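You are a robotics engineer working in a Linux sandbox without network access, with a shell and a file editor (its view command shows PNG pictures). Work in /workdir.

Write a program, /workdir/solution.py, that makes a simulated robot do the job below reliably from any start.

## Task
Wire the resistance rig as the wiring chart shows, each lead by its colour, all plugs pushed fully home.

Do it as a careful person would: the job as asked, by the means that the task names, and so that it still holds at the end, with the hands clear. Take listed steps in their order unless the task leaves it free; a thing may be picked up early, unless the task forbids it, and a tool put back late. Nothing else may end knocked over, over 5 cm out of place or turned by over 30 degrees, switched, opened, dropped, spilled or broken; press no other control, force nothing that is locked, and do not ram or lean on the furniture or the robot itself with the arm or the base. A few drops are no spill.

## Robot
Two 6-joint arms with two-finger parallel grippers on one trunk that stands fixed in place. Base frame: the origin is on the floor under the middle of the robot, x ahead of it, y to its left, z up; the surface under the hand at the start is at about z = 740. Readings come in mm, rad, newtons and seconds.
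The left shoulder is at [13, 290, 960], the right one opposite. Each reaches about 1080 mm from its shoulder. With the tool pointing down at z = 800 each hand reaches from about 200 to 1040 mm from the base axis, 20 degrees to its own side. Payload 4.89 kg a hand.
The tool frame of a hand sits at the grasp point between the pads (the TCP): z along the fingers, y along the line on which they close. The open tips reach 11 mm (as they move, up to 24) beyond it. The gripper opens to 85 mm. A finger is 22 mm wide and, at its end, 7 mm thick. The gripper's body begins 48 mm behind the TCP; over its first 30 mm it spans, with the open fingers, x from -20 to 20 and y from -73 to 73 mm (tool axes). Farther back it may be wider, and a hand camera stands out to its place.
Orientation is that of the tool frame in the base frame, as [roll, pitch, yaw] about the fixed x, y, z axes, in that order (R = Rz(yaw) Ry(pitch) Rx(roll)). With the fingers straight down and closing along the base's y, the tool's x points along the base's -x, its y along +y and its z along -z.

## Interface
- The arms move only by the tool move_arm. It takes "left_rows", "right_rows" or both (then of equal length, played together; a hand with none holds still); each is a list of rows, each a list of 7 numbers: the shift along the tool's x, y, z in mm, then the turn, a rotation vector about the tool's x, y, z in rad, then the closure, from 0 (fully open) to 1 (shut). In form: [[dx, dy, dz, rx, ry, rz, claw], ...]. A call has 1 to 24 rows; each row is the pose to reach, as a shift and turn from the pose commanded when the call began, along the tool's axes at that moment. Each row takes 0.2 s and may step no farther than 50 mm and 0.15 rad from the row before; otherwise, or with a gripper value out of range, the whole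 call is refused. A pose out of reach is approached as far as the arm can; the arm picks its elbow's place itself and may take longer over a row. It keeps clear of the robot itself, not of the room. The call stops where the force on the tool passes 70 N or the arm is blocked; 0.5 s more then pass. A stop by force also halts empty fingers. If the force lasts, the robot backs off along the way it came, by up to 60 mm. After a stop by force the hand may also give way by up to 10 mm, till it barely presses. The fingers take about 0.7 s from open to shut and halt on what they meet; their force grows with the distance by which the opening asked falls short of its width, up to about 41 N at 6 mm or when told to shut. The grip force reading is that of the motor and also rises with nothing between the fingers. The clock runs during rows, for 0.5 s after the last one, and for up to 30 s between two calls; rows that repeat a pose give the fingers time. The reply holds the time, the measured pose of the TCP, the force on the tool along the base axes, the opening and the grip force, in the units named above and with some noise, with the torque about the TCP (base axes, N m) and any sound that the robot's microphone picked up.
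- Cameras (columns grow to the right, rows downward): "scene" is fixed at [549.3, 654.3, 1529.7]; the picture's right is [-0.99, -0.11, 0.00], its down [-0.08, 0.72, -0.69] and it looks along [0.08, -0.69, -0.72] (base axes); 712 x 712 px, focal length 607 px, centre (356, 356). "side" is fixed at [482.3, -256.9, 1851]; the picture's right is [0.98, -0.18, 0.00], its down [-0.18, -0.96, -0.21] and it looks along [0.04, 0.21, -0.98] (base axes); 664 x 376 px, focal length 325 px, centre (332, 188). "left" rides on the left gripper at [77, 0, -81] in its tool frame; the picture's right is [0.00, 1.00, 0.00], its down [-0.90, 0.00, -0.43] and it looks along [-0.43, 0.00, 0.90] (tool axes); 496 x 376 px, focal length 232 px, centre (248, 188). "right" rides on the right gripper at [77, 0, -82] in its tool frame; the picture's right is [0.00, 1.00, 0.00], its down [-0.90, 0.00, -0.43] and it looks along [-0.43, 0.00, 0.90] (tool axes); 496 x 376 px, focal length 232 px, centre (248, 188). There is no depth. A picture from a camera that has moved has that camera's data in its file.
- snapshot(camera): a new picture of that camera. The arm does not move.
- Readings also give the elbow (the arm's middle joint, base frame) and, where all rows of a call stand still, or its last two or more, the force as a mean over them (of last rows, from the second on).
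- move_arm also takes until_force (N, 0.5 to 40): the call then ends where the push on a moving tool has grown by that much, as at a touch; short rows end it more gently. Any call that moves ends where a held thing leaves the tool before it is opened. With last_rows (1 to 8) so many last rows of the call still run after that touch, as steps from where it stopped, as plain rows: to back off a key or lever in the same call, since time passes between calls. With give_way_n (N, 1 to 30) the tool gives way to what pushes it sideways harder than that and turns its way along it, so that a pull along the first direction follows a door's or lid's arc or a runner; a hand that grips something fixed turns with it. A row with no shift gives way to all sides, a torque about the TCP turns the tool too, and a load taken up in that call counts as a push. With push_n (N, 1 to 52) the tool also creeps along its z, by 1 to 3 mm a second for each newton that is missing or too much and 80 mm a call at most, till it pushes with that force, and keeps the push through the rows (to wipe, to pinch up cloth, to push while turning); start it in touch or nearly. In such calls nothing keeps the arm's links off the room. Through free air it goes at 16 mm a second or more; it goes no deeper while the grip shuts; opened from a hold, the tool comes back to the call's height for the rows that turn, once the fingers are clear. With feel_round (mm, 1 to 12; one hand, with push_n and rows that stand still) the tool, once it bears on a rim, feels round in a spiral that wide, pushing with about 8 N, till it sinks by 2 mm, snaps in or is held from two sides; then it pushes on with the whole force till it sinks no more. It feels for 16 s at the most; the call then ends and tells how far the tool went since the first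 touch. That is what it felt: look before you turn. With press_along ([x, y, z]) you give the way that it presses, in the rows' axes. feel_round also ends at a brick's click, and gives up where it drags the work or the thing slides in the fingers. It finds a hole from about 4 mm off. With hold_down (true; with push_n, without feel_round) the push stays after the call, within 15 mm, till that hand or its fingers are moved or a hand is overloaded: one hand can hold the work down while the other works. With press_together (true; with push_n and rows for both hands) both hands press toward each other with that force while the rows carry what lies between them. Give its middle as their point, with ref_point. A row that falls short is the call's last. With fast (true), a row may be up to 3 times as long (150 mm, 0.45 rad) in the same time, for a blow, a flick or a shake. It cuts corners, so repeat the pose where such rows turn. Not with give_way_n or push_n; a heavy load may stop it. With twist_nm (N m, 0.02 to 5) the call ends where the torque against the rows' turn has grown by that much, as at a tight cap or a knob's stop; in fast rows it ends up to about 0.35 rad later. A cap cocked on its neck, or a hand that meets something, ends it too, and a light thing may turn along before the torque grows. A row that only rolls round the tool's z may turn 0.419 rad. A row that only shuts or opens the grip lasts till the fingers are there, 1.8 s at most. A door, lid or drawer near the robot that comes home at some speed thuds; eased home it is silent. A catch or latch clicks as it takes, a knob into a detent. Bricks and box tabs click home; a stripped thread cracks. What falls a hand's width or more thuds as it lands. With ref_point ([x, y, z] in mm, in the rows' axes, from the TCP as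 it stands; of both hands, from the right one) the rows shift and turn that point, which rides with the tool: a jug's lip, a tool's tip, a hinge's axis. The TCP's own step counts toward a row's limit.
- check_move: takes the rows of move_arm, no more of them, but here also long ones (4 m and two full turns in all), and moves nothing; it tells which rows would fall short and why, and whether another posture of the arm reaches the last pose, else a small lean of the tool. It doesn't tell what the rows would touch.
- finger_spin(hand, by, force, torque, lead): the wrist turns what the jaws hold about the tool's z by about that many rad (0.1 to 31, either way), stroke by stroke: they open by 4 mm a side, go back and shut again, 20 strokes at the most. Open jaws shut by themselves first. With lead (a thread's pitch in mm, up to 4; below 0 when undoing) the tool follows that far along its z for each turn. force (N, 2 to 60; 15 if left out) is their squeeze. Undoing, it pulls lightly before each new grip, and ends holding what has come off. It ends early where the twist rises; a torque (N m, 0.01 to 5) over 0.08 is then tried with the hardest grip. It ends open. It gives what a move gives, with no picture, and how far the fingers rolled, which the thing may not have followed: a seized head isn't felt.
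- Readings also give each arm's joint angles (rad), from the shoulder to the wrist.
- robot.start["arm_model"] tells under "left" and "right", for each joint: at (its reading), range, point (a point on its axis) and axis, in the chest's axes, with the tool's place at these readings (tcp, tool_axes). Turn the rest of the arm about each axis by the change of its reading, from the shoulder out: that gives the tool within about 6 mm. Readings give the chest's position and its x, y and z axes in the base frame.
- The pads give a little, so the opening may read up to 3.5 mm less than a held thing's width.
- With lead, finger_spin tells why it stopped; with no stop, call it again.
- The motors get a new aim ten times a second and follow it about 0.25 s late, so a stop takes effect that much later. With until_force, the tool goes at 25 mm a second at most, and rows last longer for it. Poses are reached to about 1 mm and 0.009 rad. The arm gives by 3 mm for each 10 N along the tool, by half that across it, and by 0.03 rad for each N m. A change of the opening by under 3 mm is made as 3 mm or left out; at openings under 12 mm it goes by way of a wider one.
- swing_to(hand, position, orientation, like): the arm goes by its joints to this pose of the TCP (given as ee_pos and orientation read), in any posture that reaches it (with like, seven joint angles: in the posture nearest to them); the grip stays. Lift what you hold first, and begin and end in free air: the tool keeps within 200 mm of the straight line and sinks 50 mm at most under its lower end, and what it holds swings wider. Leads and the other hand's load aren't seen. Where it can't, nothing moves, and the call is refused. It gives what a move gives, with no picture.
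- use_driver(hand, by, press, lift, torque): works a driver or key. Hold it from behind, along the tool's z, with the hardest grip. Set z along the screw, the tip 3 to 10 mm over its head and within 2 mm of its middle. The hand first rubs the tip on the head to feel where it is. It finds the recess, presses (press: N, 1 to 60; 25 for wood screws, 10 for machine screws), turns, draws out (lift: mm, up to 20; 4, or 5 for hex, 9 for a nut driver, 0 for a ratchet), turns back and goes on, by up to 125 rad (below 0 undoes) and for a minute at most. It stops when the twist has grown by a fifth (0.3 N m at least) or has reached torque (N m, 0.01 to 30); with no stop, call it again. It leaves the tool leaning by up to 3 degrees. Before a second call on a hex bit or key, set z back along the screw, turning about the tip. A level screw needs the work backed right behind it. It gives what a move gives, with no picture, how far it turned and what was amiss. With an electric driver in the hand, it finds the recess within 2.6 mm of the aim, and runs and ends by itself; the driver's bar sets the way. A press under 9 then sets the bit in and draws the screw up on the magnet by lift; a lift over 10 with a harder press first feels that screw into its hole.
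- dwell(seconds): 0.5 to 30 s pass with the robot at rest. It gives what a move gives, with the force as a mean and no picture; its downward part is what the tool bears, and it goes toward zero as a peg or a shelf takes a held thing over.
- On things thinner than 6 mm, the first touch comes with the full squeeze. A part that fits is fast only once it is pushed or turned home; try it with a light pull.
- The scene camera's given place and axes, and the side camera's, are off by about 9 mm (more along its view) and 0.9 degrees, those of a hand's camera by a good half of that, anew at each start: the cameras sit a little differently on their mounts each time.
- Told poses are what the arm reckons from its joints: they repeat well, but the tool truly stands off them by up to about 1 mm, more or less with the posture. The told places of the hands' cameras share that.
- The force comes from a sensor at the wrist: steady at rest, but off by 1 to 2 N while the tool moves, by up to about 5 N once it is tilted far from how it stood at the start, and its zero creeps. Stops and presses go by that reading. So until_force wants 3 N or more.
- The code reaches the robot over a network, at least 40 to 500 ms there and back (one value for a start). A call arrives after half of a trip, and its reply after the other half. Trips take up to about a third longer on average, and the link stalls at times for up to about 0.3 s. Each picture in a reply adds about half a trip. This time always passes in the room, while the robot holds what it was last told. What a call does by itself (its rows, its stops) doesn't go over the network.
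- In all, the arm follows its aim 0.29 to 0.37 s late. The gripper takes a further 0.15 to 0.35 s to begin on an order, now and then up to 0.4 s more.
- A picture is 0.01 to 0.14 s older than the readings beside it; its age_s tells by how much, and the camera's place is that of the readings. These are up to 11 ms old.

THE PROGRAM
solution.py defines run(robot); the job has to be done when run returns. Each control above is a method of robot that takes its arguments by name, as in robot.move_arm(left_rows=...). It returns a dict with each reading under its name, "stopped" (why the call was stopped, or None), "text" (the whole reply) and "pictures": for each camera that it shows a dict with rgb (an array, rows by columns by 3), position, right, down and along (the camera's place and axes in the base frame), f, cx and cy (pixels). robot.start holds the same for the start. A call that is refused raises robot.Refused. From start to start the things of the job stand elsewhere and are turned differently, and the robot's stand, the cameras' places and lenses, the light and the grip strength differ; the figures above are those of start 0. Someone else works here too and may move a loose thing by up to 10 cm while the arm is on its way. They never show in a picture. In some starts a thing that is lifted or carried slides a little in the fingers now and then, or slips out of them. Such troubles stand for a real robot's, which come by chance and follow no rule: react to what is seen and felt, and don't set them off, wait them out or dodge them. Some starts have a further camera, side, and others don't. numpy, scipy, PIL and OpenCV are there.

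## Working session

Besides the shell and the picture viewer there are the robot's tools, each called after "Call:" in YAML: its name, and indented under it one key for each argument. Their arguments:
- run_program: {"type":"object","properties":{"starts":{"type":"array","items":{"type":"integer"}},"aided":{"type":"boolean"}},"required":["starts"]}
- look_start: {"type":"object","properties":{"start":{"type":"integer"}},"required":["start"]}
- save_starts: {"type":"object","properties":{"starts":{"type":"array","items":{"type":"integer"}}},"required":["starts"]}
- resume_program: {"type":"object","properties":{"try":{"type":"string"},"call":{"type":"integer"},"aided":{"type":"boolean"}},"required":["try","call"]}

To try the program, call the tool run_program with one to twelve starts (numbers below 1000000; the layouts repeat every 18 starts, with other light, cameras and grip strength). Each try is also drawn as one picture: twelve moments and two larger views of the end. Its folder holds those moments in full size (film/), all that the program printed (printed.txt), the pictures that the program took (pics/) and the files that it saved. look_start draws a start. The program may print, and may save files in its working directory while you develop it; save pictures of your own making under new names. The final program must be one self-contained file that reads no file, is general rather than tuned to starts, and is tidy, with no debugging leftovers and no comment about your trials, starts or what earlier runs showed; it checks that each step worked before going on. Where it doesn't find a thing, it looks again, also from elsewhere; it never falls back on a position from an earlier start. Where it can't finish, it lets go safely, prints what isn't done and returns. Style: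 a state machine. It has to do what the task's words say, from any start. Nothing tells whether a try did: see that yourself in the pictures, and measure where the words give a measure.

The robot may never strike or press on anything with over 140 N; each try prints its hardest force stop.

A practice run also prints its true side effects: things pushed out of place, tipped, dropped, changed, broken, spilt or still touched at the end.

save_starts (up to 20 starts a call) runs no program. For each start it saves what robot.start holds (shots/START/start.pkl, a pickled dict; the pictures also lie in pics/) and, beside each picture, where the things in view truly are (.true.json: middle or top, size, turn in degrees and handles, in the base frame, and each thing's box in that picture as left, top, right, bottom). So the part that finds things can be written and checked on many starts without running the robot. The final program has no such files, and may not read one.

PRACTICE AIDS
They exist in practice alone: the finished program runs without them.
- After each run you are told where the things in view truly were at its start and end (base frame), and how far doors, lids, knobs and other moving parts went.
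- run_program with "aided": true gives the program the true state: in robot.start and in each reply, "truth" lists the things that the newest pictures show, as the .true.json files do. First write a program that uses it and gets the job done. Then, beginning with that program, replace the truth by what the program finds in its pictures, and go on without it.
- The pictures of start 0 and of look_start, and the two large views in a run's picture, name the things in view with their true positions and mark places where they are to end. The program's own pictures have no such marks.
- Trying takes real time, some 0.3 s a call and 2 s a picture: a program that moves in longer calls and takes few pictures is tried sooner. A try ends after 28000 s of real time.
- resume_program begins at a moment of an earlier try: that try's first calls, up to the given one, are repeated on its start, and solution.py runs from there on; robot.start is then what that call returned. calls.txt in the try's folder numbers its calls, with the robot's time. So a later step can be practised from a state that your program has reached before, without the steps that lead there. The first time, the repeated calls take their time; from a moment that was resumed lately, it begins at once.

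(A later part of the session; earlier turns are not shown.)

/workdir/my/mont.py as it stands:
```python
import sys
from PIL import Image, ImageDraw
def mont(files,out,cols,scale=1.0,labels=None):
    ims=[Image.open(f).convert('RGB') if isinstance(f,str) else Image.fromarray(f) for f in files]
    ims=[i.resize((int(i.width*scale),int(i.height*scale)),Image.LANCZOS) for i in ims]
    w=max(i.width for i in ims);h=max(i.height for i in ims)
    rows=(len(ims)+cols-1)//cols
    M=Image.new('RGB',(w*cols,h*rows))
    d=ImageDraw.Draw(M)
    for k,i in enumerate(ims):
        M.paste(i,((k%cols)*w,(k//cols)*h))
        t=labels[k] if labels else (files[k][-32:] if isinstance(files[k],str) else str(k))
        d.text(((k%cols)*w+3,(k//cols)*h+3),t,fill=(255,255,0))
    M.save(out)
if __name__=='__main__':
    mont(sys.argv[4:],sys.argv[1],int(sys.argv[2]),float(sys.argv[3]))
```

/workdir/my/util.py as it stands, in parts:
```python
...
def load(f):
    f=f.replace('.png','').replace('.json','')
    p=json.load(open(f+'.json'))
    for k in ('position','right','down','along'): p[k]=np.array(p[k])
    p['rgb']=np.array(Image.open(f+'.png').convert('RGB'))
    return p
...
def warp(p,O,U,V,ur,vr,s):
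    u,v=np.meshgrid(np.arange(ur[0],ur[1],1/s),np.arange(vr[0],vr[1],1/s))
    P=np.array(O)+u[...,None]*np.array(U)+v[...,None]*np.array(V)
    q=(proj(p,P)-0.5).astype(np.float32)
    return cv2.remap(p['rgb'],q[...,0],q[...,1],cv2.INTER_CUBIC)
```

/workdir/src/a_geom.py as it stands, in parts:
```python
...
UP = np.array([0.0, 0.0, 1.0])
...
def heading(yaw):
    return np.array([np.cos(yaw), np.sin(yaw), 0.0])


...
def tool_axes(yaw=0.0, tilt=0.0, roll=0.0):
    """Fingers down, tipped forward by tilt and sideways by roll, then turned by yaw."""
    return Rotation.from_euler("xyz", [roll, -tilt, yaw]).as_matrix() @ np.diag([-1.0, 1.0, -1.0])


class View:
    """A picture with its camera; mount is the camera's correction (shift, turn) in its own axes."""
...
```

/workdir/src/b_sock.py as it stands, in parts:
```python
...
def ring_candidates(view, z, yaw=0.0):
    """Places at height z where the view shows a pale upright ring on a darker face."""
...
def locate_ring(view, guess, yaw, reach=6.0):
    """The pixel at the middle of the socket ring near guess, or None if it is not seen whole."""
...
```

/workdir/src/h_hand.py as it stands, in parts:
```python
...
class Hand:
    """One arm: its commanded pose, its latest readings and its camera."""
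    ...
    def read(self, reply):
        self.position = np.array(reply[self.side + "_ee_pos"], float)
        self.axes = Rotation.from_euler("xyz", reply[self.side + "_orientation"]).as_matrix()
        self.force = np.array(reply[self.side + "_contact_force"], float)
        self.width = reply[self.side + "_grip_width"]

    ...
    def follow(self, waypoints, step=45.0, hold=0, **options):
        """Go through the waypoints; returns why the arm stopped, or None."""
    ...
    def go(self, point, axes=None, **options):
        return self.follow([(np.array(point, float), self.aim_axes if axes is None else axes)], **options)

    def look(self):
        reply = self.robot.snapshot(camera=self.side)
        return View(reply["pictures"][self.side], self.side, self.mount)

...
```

```bash
cd /workdir; cut -c1-170 runs/005_start5/log.txt | tr -s ' '; rm my/*.png; ls runs/005_start5/pics/*.png | grep -v 000_ > my/l.txt; python3 my/mont.py my/a.png 4 1 $(grep -v scene my/l.txt | sed -n '1,12p;17p'); python3 my/mont.py my/b.png 3 0.8 $(grep scene my/l.txt)
```

```text
left aim [ 600. 500. 1050.] err [-0.5 0.7 -0.6] [-0.002 0. 0. ] F [ 0. -0.6 0. ] w 85.2 0.1 t 2.7 []
right aim [ 719.6 -338.9 836.2] err [-0.6 0.6 -0.2] [ 0. 0.001 -0.002] F [0.8 0.2 1. ] w 27.2 0.1 t 5.8 []
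right aim [ 719.6 -338.9 766.2] err [0.2 0.4 0.3] [ 0.001 -0.001 -0.002] F [ 0.9 -0.2 0.4] w 27.2 0.0 t 7.6 []
right aim [ 719.6 -338.9 766.2] err [0.2 0.4 0.2] [ 0.001 -0.001 -0.002] F [ 0.8 -0.3 0.4] w 12.8 28.2 t 9.3 []
right aim [ 732.7 -320.1 826.1] err [0. 0.6 0. ] [-0.002 -0. 0. ] F [ 1.2 -0.5 0.6] w 12.8 28.2 t 11.3 []
right aim [ 752.7 -320.1 796.1] err [ 0.3 0.4 -0.3] [-0.002 -0. 0. ] F [0.4 0. 0. ] w 12.8 28.0 t 13.1 []
right aim [ 757.7 -320.1 796.1] err [-0.2 0.2 -0.3] [-0.002 -0. 0. ] F [ 1.3 -0.1 -0.1] w 12.8 28.0 t 14.5 []
right aim [ 759.7 -320.1 796.1] err [-0.3 0.6 -0.1] [-0.002 -0. 0. ] F [0.5 0. 0.6] w 12.8 27.2 t 15.8 []
right aim [ 761.7 -320.1 796.1] err [-0.1 -0. -0.3] [-0.002 -0. 0. ] F [ 0.6 -0.4 -0.2] w 12.8 27.6 t 17.1 []
right aim [ 764.7 -320.1 796.1] err [-0.7 0.1 -0.3] [-0.004 0.001 -0.002] F [-1.9 -1. -0.1] w 12.8 28.0 t 18.4 []
right aim [ 767.7 -320.1 796.1] err [-0.9 -0. -0.3] [-0.004 0.001 -0.002] F [-1.9 -1.4 0.4] w 12.8 27.6 t 19.7 []
right aim [ 770.7 -320.1 796.1] err [-0.6 0.1 -0.5] [-0.004 0.001 -0. ] F [-2.2 -1.3 0.6] w 12.8 27.9 t 21.1 []
right aim [ 773.7 -320.1 796.1] err [-2.1 0.1 -0.1] [-0.004 0.007 -0.002] F [-7.8 -1.6 1.7] w 12.8 27.8 t 22.4 []
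right aim [ 775.7 -320.1 796.1] err [-3.4 -0.1 -0.1] [-0.002 0.009 -0.001] F [-11. -0.5 2.2] w 12.8 27.8 t 23.7 []
right aim [ 777.7 -320.1 796.1] err [-4.6 -0. -0.1] [-0.002 0.012 0. ] F [-15. -1. 3.1] w 12.8 27.6 t 25.0 []
right aim [ 779.7 -320.1 796.1] err [-2.5 0.1 -0.2] [-0.002 0.007 -0.001] F [-7.4 -1.1 1.3] w 12.8 27.7 t 26.3 ['heard: snap']
right aim [ 781.7 -320.1 796.1] err [-4.4 0.1 -0.1] [-0.002 0.01 -0.001] F [-15.6 -0.9 3.6] w 12.8 27.8 t 27.6 []
right aim [ 777.3 -320. 796. ] err [0.3 0.1 0.1] [-0. 0.002 -0. ] F [ 1. -0.4 -0.3] w 23.6 0.1 t 29.0 []
right aim [ 767.3 -320. 876. ] err [-0.5 0.3 -0.2] [-0. 0.002 -0. ] F [ 1. 0.9 -0.3] w 23.6 0.2 t 30.2 []
right aim [ 600. -500. 1050.] err [0.4 0.1 0.1] [-0.002 -0.007 0.002] F [ 1.2 -0.4 0.4] w 23.6 0.0 t 32.5 []
left aim [ 663.5 -197.9 836.2] err [ 0.3 -0.4 -0.2] [-0.004 0. 0.003] F [-0.4 0.1 0.4] w 26.8 0.0 t 37.9 []
left aim [ 663.5 -197.9 766.2] err [-0. 0.1 -0.1] [-0.004 0. 0.003] F [-0.6 -0.4 0.2] w 26.8 0.0 t 39.7 []
left aim [ 663.5 -197.9 766.2] err [0.1 0.1 0. ] [-0.006 0. 0.003] F [-0.6 -0.3 0.7] w 12.8 28.0 t 41.7 []
left aim [732.7 305.2 826.1] err [-0.6 -0.3 -0.5] [ 0.002 0.002 -0. ] F [-0.5 -1.3 -0.2] w 12.8 27.4 t 47.3 []
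left aim [732.7 305.2 826.1] err [-0.6 -0.4 -0.5] [ 0.004 0.002 -0. ] F [-0.3 -1.1 0.1] w 12.8 27.7 t 48.2 []
left aim [752.7 305.2 796.1] err [-0.5 0.4 -0.1] [ 0.004 0.002 -0. ] F [-1.2 -0.7 0.4] w 12.8 27.5 t 50.0 []
left aim [757.7 305.2 796.1] err [-0.3 0.1 0. ] [ 0.004 0.002 -0. ] F [-0.5 -0.2 0.5] w 12.8 28.1 t 51.4 []
left aim [759.7 305.2 796.1] err [ 0. -0.5 -0.3] [ 0.004 0.002 -0. ] F [-0.8 -0.2 0. ] w 12.8 28.4 t 52.7 []
left aim [761.7 305.2 796.1] err [-0.1 -0.3 -0.4] [ 0.002 0.002 -0. ] F [-1. -0.9 -0.7] w 12.8 27.8 t 54.0 []
left aim [764.7 305.2 796.1] err [-1. -0.2 -0.4] [ 0.002 0.003 -0.001] F [-3.1 -2. 0.2] w 12.8 27.9 t 55.3 []
left aim [767.7 305.2 796.1] err [-0.3 -0.3 -0.5] [ 0.002 0.003 -0. ] F [-3.4 -1.4 -0.1] w 12.8 28.0 t 56.6 []
left aim [770.7 305.2 796.1] err [-0.7 -0.4 -0.4] [ 0.002 0.003 -0. ] F [-4.4 -1.5 0.1] w 12.8 27.6 t 57.9 []
left aim [773.7 305.2 796.1] err [-2.4 -0.3 -0.4] [ 0.002 0.01 -0.001] F [-8.4 -1.8 -0.1] w 12.8 28.1 t 59.2 []
left aim [775.7 305.2 796.1] err [-3.5 -0.6 -0.3] [0.004 0.01 0.002] F [-11.9 -0.3 2.6] w 12.8 28.0 t 60.5 []
left aim [777.7 305.2 796.1] err [-4.7 -0.3 -0.3] [0.004 0.012 0.002] F [-15.2 -0.1 3.5] w 12.8 28.0 t 61.8 []
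left aim [779.7 305.2 796.1] err [-2.7 -0.4 -0.4] [0.004 0.009 0.001] F [-11.3 -0.3 1.9] w 12.8 28.1 t 63.1 ['heard: snap']
left aim [781.7 305.2 796.1] err [-4.6 -0.4 -0.3] [0.004 0.014 0.001] F [-18.9 0.5 3.1] w 12.8 28.2 t 64.4 []
left aim [777.1 304.8 795.8] err [0.2 0.1 0.1] [-0.001 0.001 0.002] F [-1.2 -0.6 0. ] w 23.6 0.1 t 65.8 []
left aim [767.1 304.8 875.8] err [-0.1 0.4 0.1] [-0.001 -0.001 0.002] F [-0.7 -0.2 -0.4] w 23.6 0.1 t 67.0 []
left aim [ 600. 100. 1000.] err [ 0. -0.2 0.7] [ 0.004 -0.003 0.004] F [-0.2 0.2 0.2] w 23.6 0.1 t 69.3 []
```

View /workdir/my/a.png

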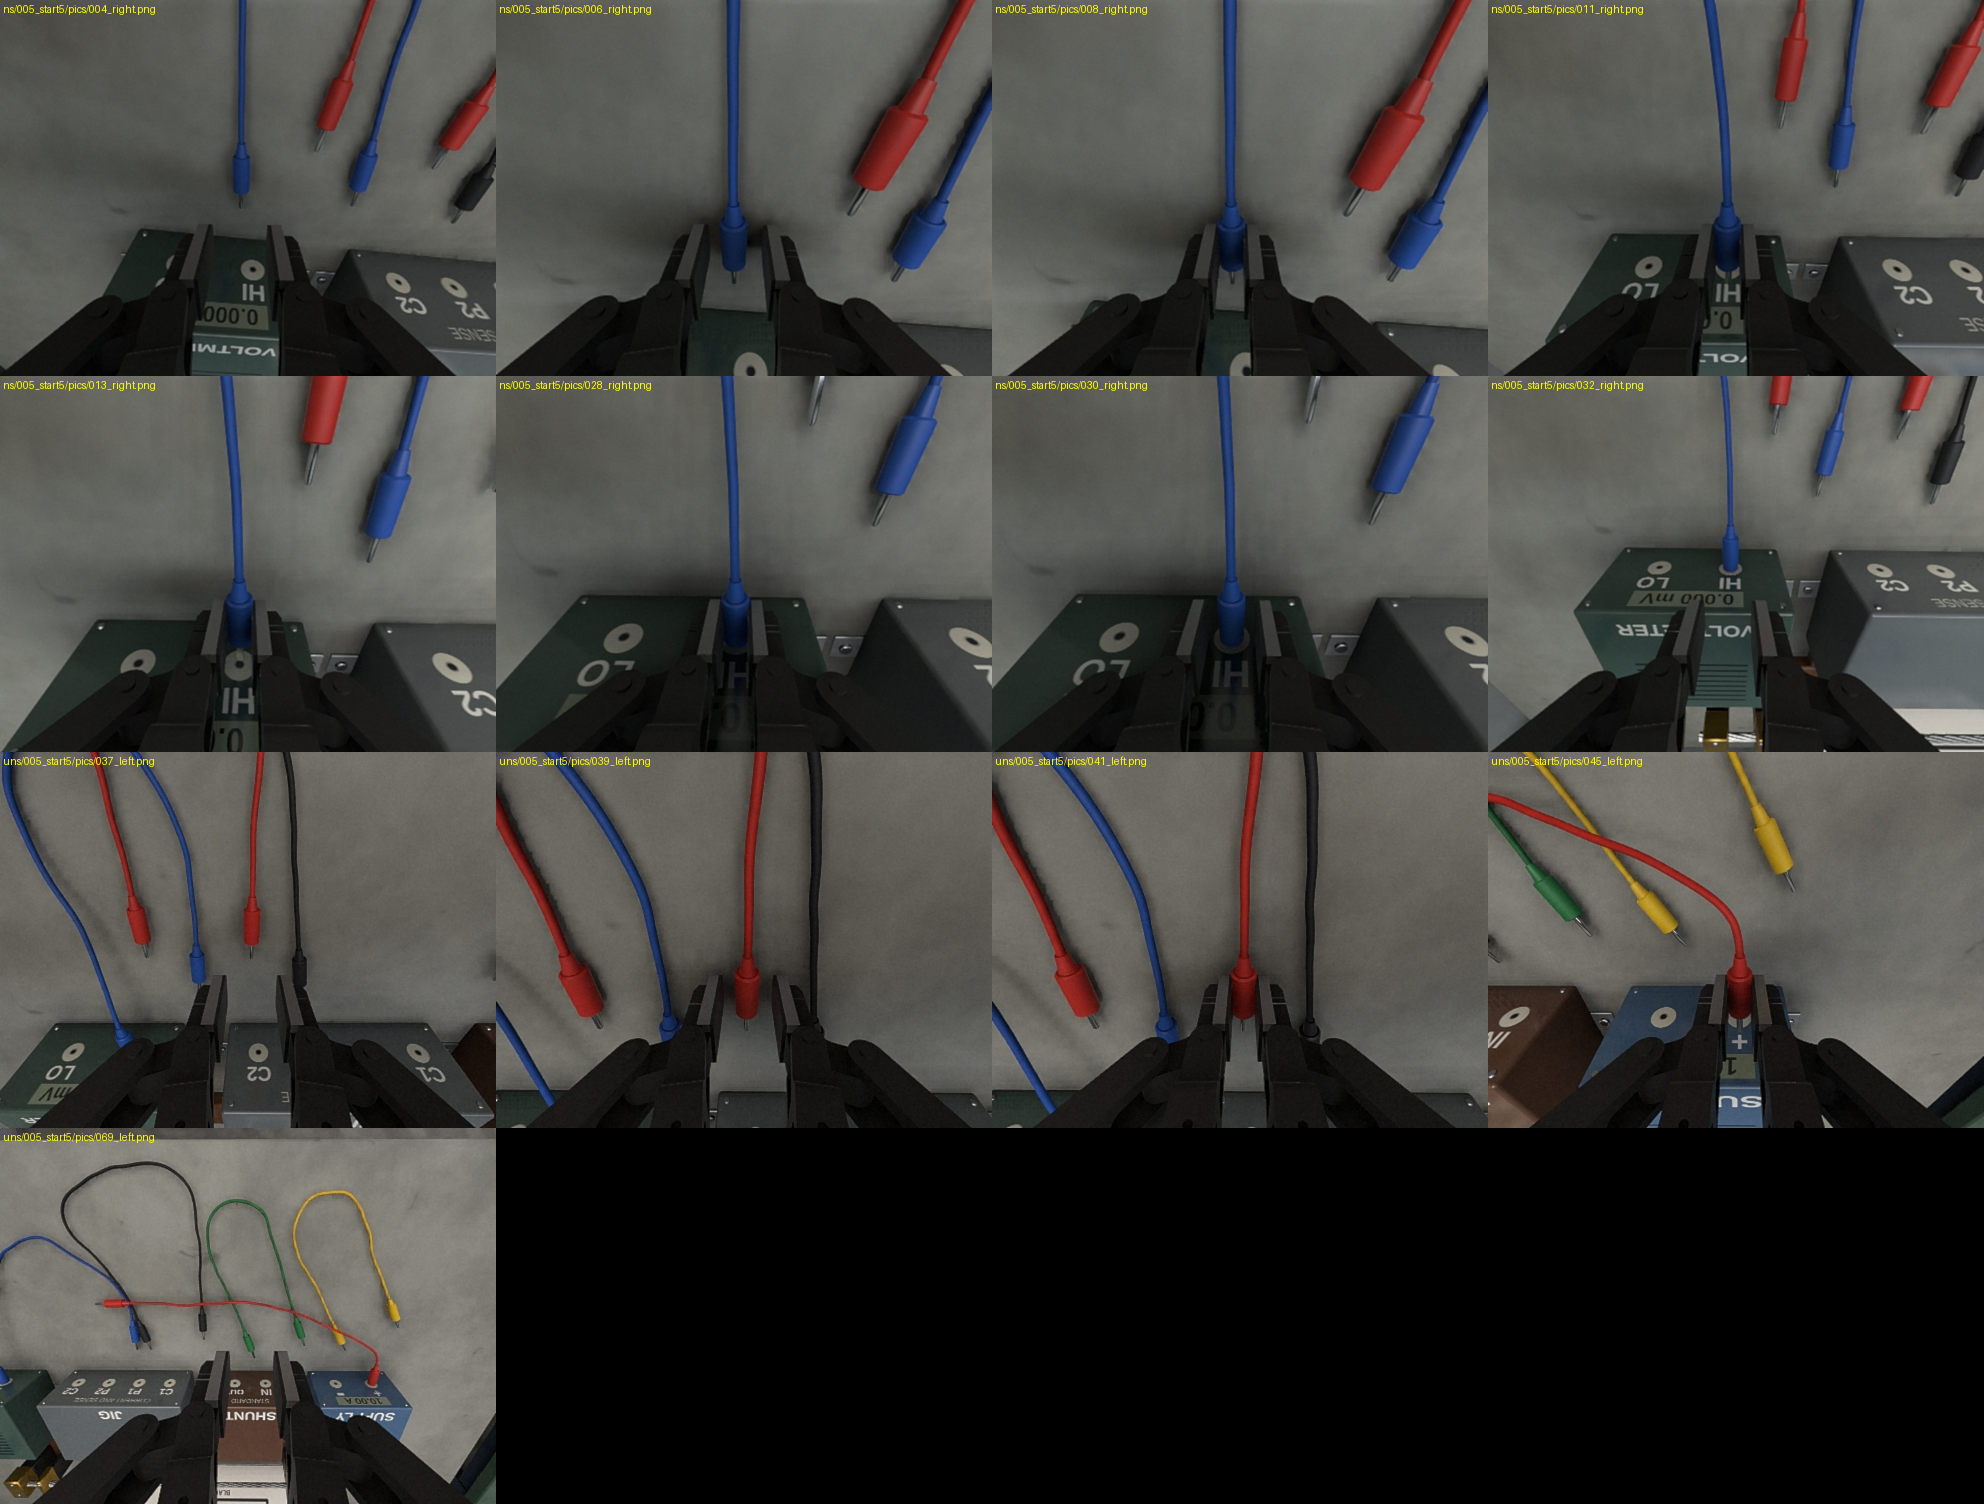

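View /workdir/my/b.png

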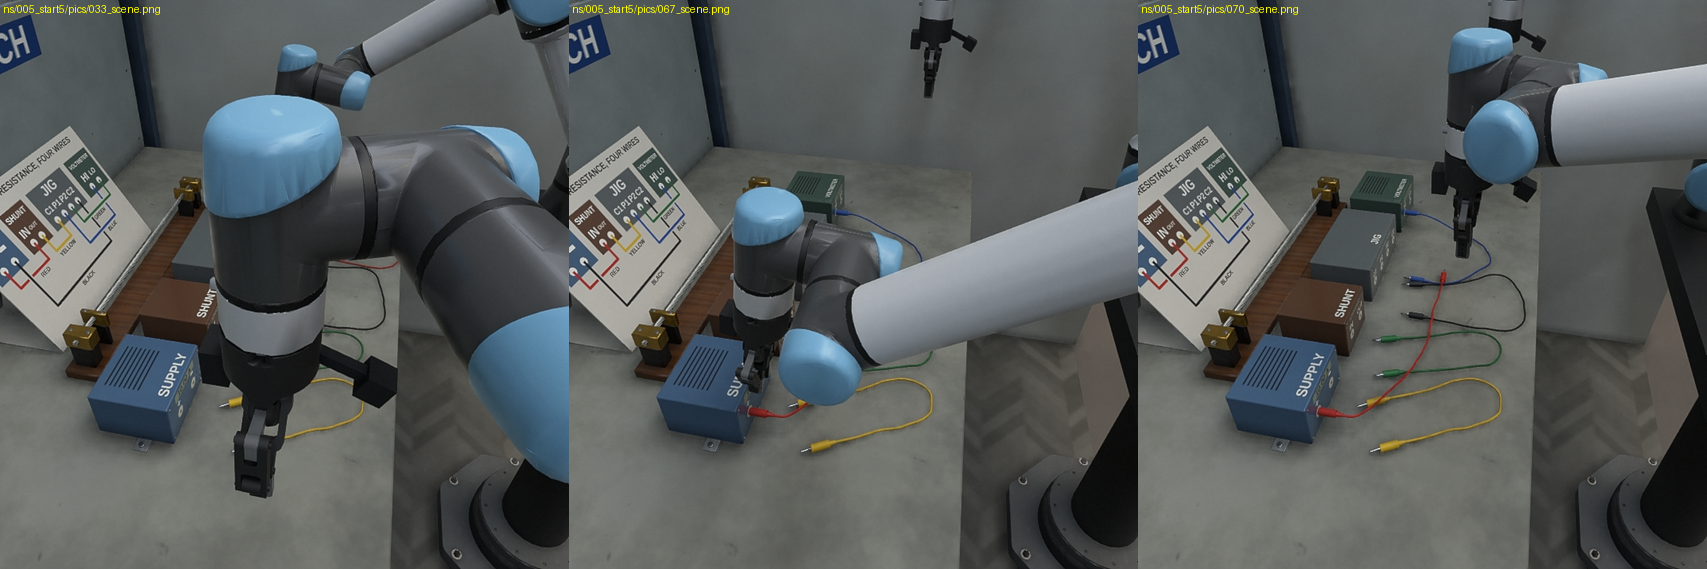

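```bash
cd /workdir; cat src/a_geom.py src/b_sock.py src/h_hand.py > solution.py; cat >> solution.py <<'E'

S=np.array([[794.2,y,776.4] for y in (305.19,245.1,126.,73.97,-36.97,-89.03,-140.99,-193.08,-320.08,-380.08)])
TILT=0.15
def pick(h,c,yaw):
    d=heading(yaw);tip=np.array([c[0],c[1],746.5])+29*d
    A=tool_axes(yaw,TILT)
    p=tip-d*(18+15.5+3);p[2]=766.2
    h.claw=1-27/85
    h.follow([(np.r_[h.aim[:2],max(h.aim[2],860)],h.aim_axes),(p+UP*70,A)],hold=1)
    h.go(p,step=20,hold=1)
    h.claw=1;h.go(p,hold=2)
    return A.T@(tip-p)
def insert(h,pin,s):
    A=tool_axes(0,TILT);p=s-A@pin
    h.go(p+[-25,0,20],A,step=25)
    h.go(p+[-5,0,0],step=15,hold=2)
    h.go(p+[27,0,0],step=3,until_force=22)
    h.claw=1-24/85;h.go(h.position,hold=2)
    h.go(h.aim+[-10,0,80])
def lay(h,O,top,Q,u):
    A=tool_axes(0,TILT)
    q=np.array([Q[0]+60,Q[1],740+top]);u=heading(u)
    h.go(np.r_[h.aim[:2]+[0,0],740+top*.6],A,step=25);O.look()
    h.go(np.r_[h.aim[:2],740+top+30],A,step=25);O.look();h.look()
    h.go(q+UP*30,step=20,hold=3);O.look();h.look();h.robot.snapshot(camera='scene')
    h.go(q-UP*40+u*20,step=10);O.look()
    h.go(q-UP*150+u*130,step=15);O.look()
def run(robot):
    L,R=Hand(robot,'left'),Hand(robot,'right')
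    R.go([640,-600,980],tool_axes(np.pi/2,1.0))
    pin=pick(L,[671,-198],np.radians(-1))
    lay(L,R,450,[680,-50],np.pi*.9)
    insert(L,pin,S[2]);R.look()
    L.go([600,0,1000],tool_axes());L.look()
    pin=pick(L,[698,22],np.radians(-1))
    lay(L,R,590,[680,-130],np.pi)
    insert(L,pin,S[1]);R.look()
    L.go([600,0,1000],tool_axes());L.look()
E
```

```text
(no output)
```

Call:
run_program:
  starts: [5]

```text
start 5: the program ran to its end; ended at 69 s after 49 calls; force stops 0; side effects: none; picture: runs/006_start5/film.png
truly, at the start (base frame, mm): red patch lead middle [539.0, -237.0, 744.0]; red banana plug middle [671.0, -198.0, 746.0], turned -91.0 degrees; red banana plug middle [669.0, -287.0, 746.0], turned -93.0 degrees; yellow patch lead middle [585.0, 224.0, 743.0]; yellow banana plug middle [677.0, 328.0, 746.0], turned -61.0 degrees; yellow banana plug middle [721.0, 249.0, 746.0], turned -61.0 degrees; black patch lead middle [557.0, -76.0, 742.0]; black banana plug middle [698.0, 22.0, 746.0], turned -91.0 degrees; black banana plug middle [719.0, -155.0, 746.0], turned -83.0 degrees; blue patch lead middle [589.0, -310.0, 743.0]; blue banana plug middle [712.0, -249.0, 746.0], turned -83.0 degrees; blue banana plug middle [727.0, -338.0, 746.0], turned -83.0 degrees; green patch lead middle [600.0, 96.0, 743.0]; green banana plug middle [711.0, 182.0, 746.0], turned -69.0 degrees; green banana plug middle [736.0, 99.0, 746.0], turned -72.0 degrees
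truly, at the end (base frame, mm): red patch lead middle [634.0, 29.0, 749.0]; red banana plug middle [784.0, 126.0, 776.0], turned -90.0 degrees; red banana plug middle [668.0, -164.0, 747.0], turned -160.0 degrees; yellow patch lead middle [585.0, 224.0, 743.0]; yellow banana plug middle [677.0, 328.0, 746.0], turned -61.0 degrees; yellow banana plug middle [721.0, 249.0, 746.0], turned -61.0 degrees; black patch lead middle [570.0, 137.0, 748.0]; black banana plug middle [784.0, 245.0, 776.0], turned -90.0 degrees; black banana plug middle [624.0, -33.0, 747.0], turned -99.0 degrees; blue patch lead middle [589.0, -310.0, 743.0]; blue banana plug middle [713.0, -249.0, 747.0], turned -84.0 degrees; blue banana plug middle [727.0, -338.0, 746.0], turned -83.0 degrees; green patch lead middle [600.0, 96.0, 743.0]; green banana plug middle [711.0, 182.0, 746.0], turned -69.0 degrees; green banana plug middle [736.0, 99.0, 747.0], turned -72.0 degrees
```

```bash
cd /workdir; D=$(ls -d runs/*_start5 | tail -1); grep -v "\[\]$" $D/log.txt | cut -c1-300; grep -c . $D/log.txt; rm -f my/*.png; python3 my/mont.py my/a.png 5 0.76 $(ls $D/pics/*.png | grep -v "000_\|scene")
```

```text
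right aim [ 640. -600.  980.] err [-17.7  95.3  20.5] [-0.218  0.208 -0.39 ] F [ 2.1  0.  -1.6] w 85.2 0.0 stopped in row 14 (right hand): the arm was blocked (forearm on something outside); the commanded pose is now the measured one t 4.0 ['stops so far: 1']
left aim [ 663.5 -197.9  836.2] err [-0.2 -0.5  0.4] [0.002 0.002 0.003] F [-0.2  0.1 -0.1] w 27.2 0.0  t 8.1 ['stops so far: 1']
left aim [ 663.5 -197.9  766.2] err [ 0.2 -0.1  0. ] [-0.002  0.001  0.004] F [-0.1 -0.5  0.5] w 27.2 0.1  t 9.8 ['stops so far: 1']
left aim [ 663.5 -197.9  766.2] err [ 0.2 -0.2  0. ] [-0.002  0.001  0.004] F [-0.1 -0.6  0.5] w 12.8 28.1  t 11.5 ['stops so far: 1']
left aim [ 663.5 -197.9 1010. ] err [-0.2  0.3  0.2] [-0.004 -0.002  0.   ] F [-0.9 -0.5 -1.2] w 12.8 27.1  t 14.3 ['stops so far: 1']
left aim [ 663.5 -197.9 1220. ] err [  -0.5    0.7 -112.9] [-0.006 -0.004  0.003] F [-0.4 -0.4  0. ] w 12.8 28.0  t 16.1 ['stops so far: 1']
left aim [ 740.  -50. 1220.] err [-47.2 -85.4 -68.4] [-0.003 -0.003 -0.   ] F [-0.2 -0.7 -0.6] w 12.8 28.0  t 17.9 ['stops so far: 1']
left aim [ 721.   -43.8 1150. ] err [ 0.5  0.  -0.2] [0.002 0.002 0.   ] F [-0.5 -0.5  0.2] w 12.8 27.4  t 20.9 ['stops so far: 1']
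left aim [ 616.4   -9.8 1040. ] err [ 1.   0.3 -0.2] [0.002 0.002 0.   ] F [-0.1 -0.4  0.5] w 12.8 28.1  t 23.9 ['stops so far: 1']
left aim [732.7 126.  816.1] err [ 1.5 -0.3  0.1] [ 0.002 -0.002  0.002] F [-0.5 -0.4  0.3] w 12.8 28.2  t 27.1 ['stops so far: 1']
left aim [752.7 126.  796.1] err [ 1.4 -0.4  0. ] [0.002 0.    0.002] F [-1.1 -0.3  0.1] w 12.8 28.1  t 28.6 ['stops so far: 1']
left aim [784.7 126.  796.1] err [-7.5  0.  -0.4] [0.    0.01  0.002] F [-0.7  0.6 -1.5] w 12.8 27.6 stopped in row 11 (left hand): the force on the tool changed by as much as was asked; the commanded pose now lies on the row's line, as far along as t t 31.6 ['heard: snap', 'stops so far: 1']
left aim [777.2 126.  795.7] err [ 0.7 -0.2  0.4] [ 0.    -0.009  0.   ] F [-1.  -0.2 -0.3] w 23.6 0.1  t 33.3 ['stops so far: 1']
left aim [767.2 126.  875.7] err [-0.4 -0.3 -0.2] [ 0.    -0.009  0.   ] F [-0.2 -0.2 -0.4] w 23.6 0.0  t 34.4 ['stops so far: 1']
left aim [ 600.    0. 1000.] err [-3.   0.9 -1.7] [ 0.001 -0.014 -0.004] F [-0.1 -0.1  0. ] w 23.6 0.1  t 36.4 ['stops so far: 1']
left aim [690.5  22.1 836.2] err [-0.8 -0.  -0.6] [ 0.001 -0.011 -0.002] F [-0.7 -0.4  0.3] w 26.8 0.1  t 38.6 ['stops so far: 1']
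left aim [690.5  22.1 766.2] err [ 0.3  0.2 -0.9] [ 0.001 -0.011 -0.002] F [-0.5 -0.5  0.4] w 26.8 0.0  t 40.3 ['stops so far: 1']
left aim [690.5  22.1 766.2] err [ 0.3  0.2 -0.7] [ 0.001 -0.011 -0.002] F [-0.1 -0.3  0.3] w 12.8 27.9  t 42.2 ['stops so far: 1']
left aim [ 690.5   22.1 1094. ] err [-3.6 -0.3 -0.3] [-0.001 -0.014 -0.002] F [-0.7  0.  -0.6] w 12.8 27.8  t 45.7 ['stops so far: 1']
left aim [ 690.5   22.1 1360. ] err [ -7.3   1.1 -62.2] [-0.001 -0.016 -0.002] F [-0.4 -0.7 -0.4] w 12.8 27.5  t 48.3 ['stops so far: 1']
left aim [ 740. -130. 1360.] err [-56.5 151.1 -62.3] [-0.001 -0.004 -0.   ] F [-0.5 -0.2 -0.2] w 12.8 28.3  t 49.3 ['stops so far: 1']
left aim [ 720. -130. 1290.] err [-35.9 146.9   6.4] [-0.004 -0.005 -0.001] F [-0.8 -0.1 -0.4] w 12.8 27.6  t 50.5 ['stops so far: 1']
left aim [ 610. -130. 1180.] err [-0.4  0.8  0.6] [-0.003  0.004 -0.001] F [-0.6 -0.3  0.3] w 12.8 27.8  t 54.1 ['stops so far: 1']
left aim [732.7 245.1 816.1] err [-0.8  0.3 -0.3] [ 0.002 -0.    -0.003] F [-1.  -0.5  0.3] w 12.8 27.6  t 59.3 ['stops so far: 1']
left aim [752.7 245.1 796.1] err [-1.  -0.1 -0.4] [ 0.002 -0.    -0.003] F [-1.3 -0.2  0.3] w 12.8 27.7  t 60.8 ['stops so far: 1']
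left aim [784.7 245.1 796.1] err [-7.6 -0.1 -0.4] [ 0.004  0.007 -0.003] F [-2.1 -0.4  0.1] w 12.8 27.7 stopped in row 11 (left hand): the force on the tool changed by as much as was asked; the commanded pose now lies on the row's line, as far along as t t 64.1 ['heard: snap', 'stops so far: 1']
left aim [777.1 245.  795.7] err [0.7 0.  0.3] [-0.009 -0.004  0.001] F [-0.8 -0.2  0.1] w 23.6 0.1  t 65.8 ['stops so far: 1']
left aim [767.1 245.  875.7] err [0.4 0.5 0.2] [-0.009 -0.004  0.001] F [-0.8 -0.1 -0.3] w 23.6 0.1  t 66.9 ['stops so far: 1']
left aim [ 600.    0. 1000.] err [-0.8  0.2  0.6] [-0.007 -0.005  0.   ] F [-0.3  0.4 -0.1] w 23.6 0.0  t 69.3 ['stops so far: 1']
29
```

View /workdir/my/a.png

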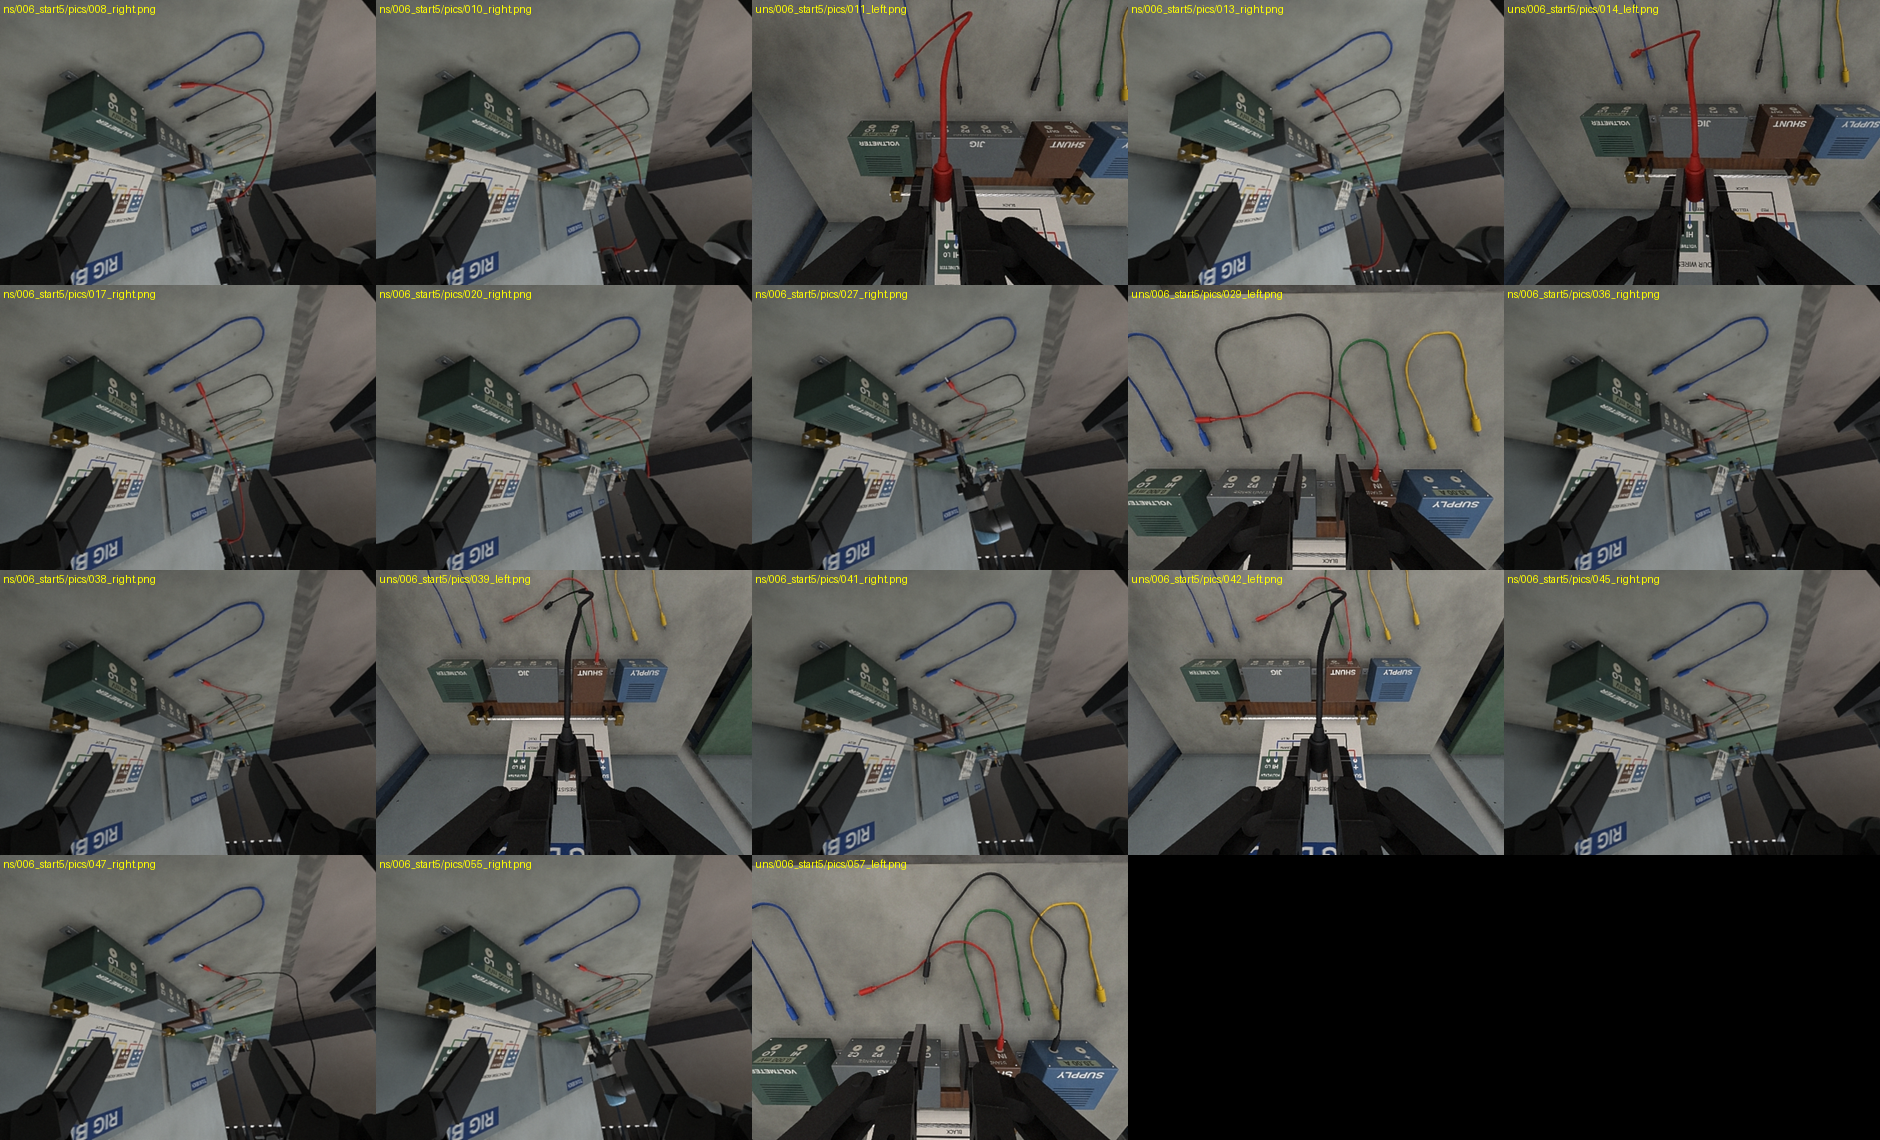

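```bash
cd /workdir; cat > my/t.py <<'E'
from util import *
import pickle
exec(open('src/a_geom.py').read()+open('src/b_sock.py').read())
ims=[];C={}
for s in range(18):
    pts=[]
    for c in ('left','right'):
        v=View(load(f'shots/{s}/pics/000_{c}'),c)
        pts+=[p for p in ring_candidates(v,776) if locate_ring(v,p,0) is not None]
    if len(pts)<4: print(s,'few');continue
    pts=np.array(pts);rel=np.array([342,282,163,111,0,-52,-104,-156,-283,-343])
    cs=np.arange(-200,250);sc=[np.minimum(np.abs(pts[:,1,None]-c-rel).min(1),15).sum() for c in cs]
    C[s]=(np.median(pts[:,0]),cs[np.argmin(sc)])
print({s:(int(a),int(b)) for s,(a,b) in C.items()})
for s in (1,5,9,11):
    f,c=C[s];p=load(f'shots/{s}/pics/000_scene')
    w=warp(p,[f,c,740],[0,-1,0],[-1,0,0],(-1000,1000),(-500,500),0.4)
    for k in range(0,800,40): w[-10:,k]=255
    for k in range(0,400,40): w[k,:10]=255
    ims.append(w)
mont(ims,'my/a.png',2)
E
rm -f my/*.png; python3 my/t.py
```

```text
3 few
{0: (743, -86), 1: (845, -36), 2: (795, 119), 4: (695, 13), 5: (799, -35), 6: (702, 56), 7: (743, 18), 8: (908, 67), 9: (750, 58), 10: (746, 113), 11: (794, 106), 12: (732, -87), 13: (844, 4), 14: (743, -34), 15: (893, -34), 16: (845, 110), 17: (695, -35)}
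```

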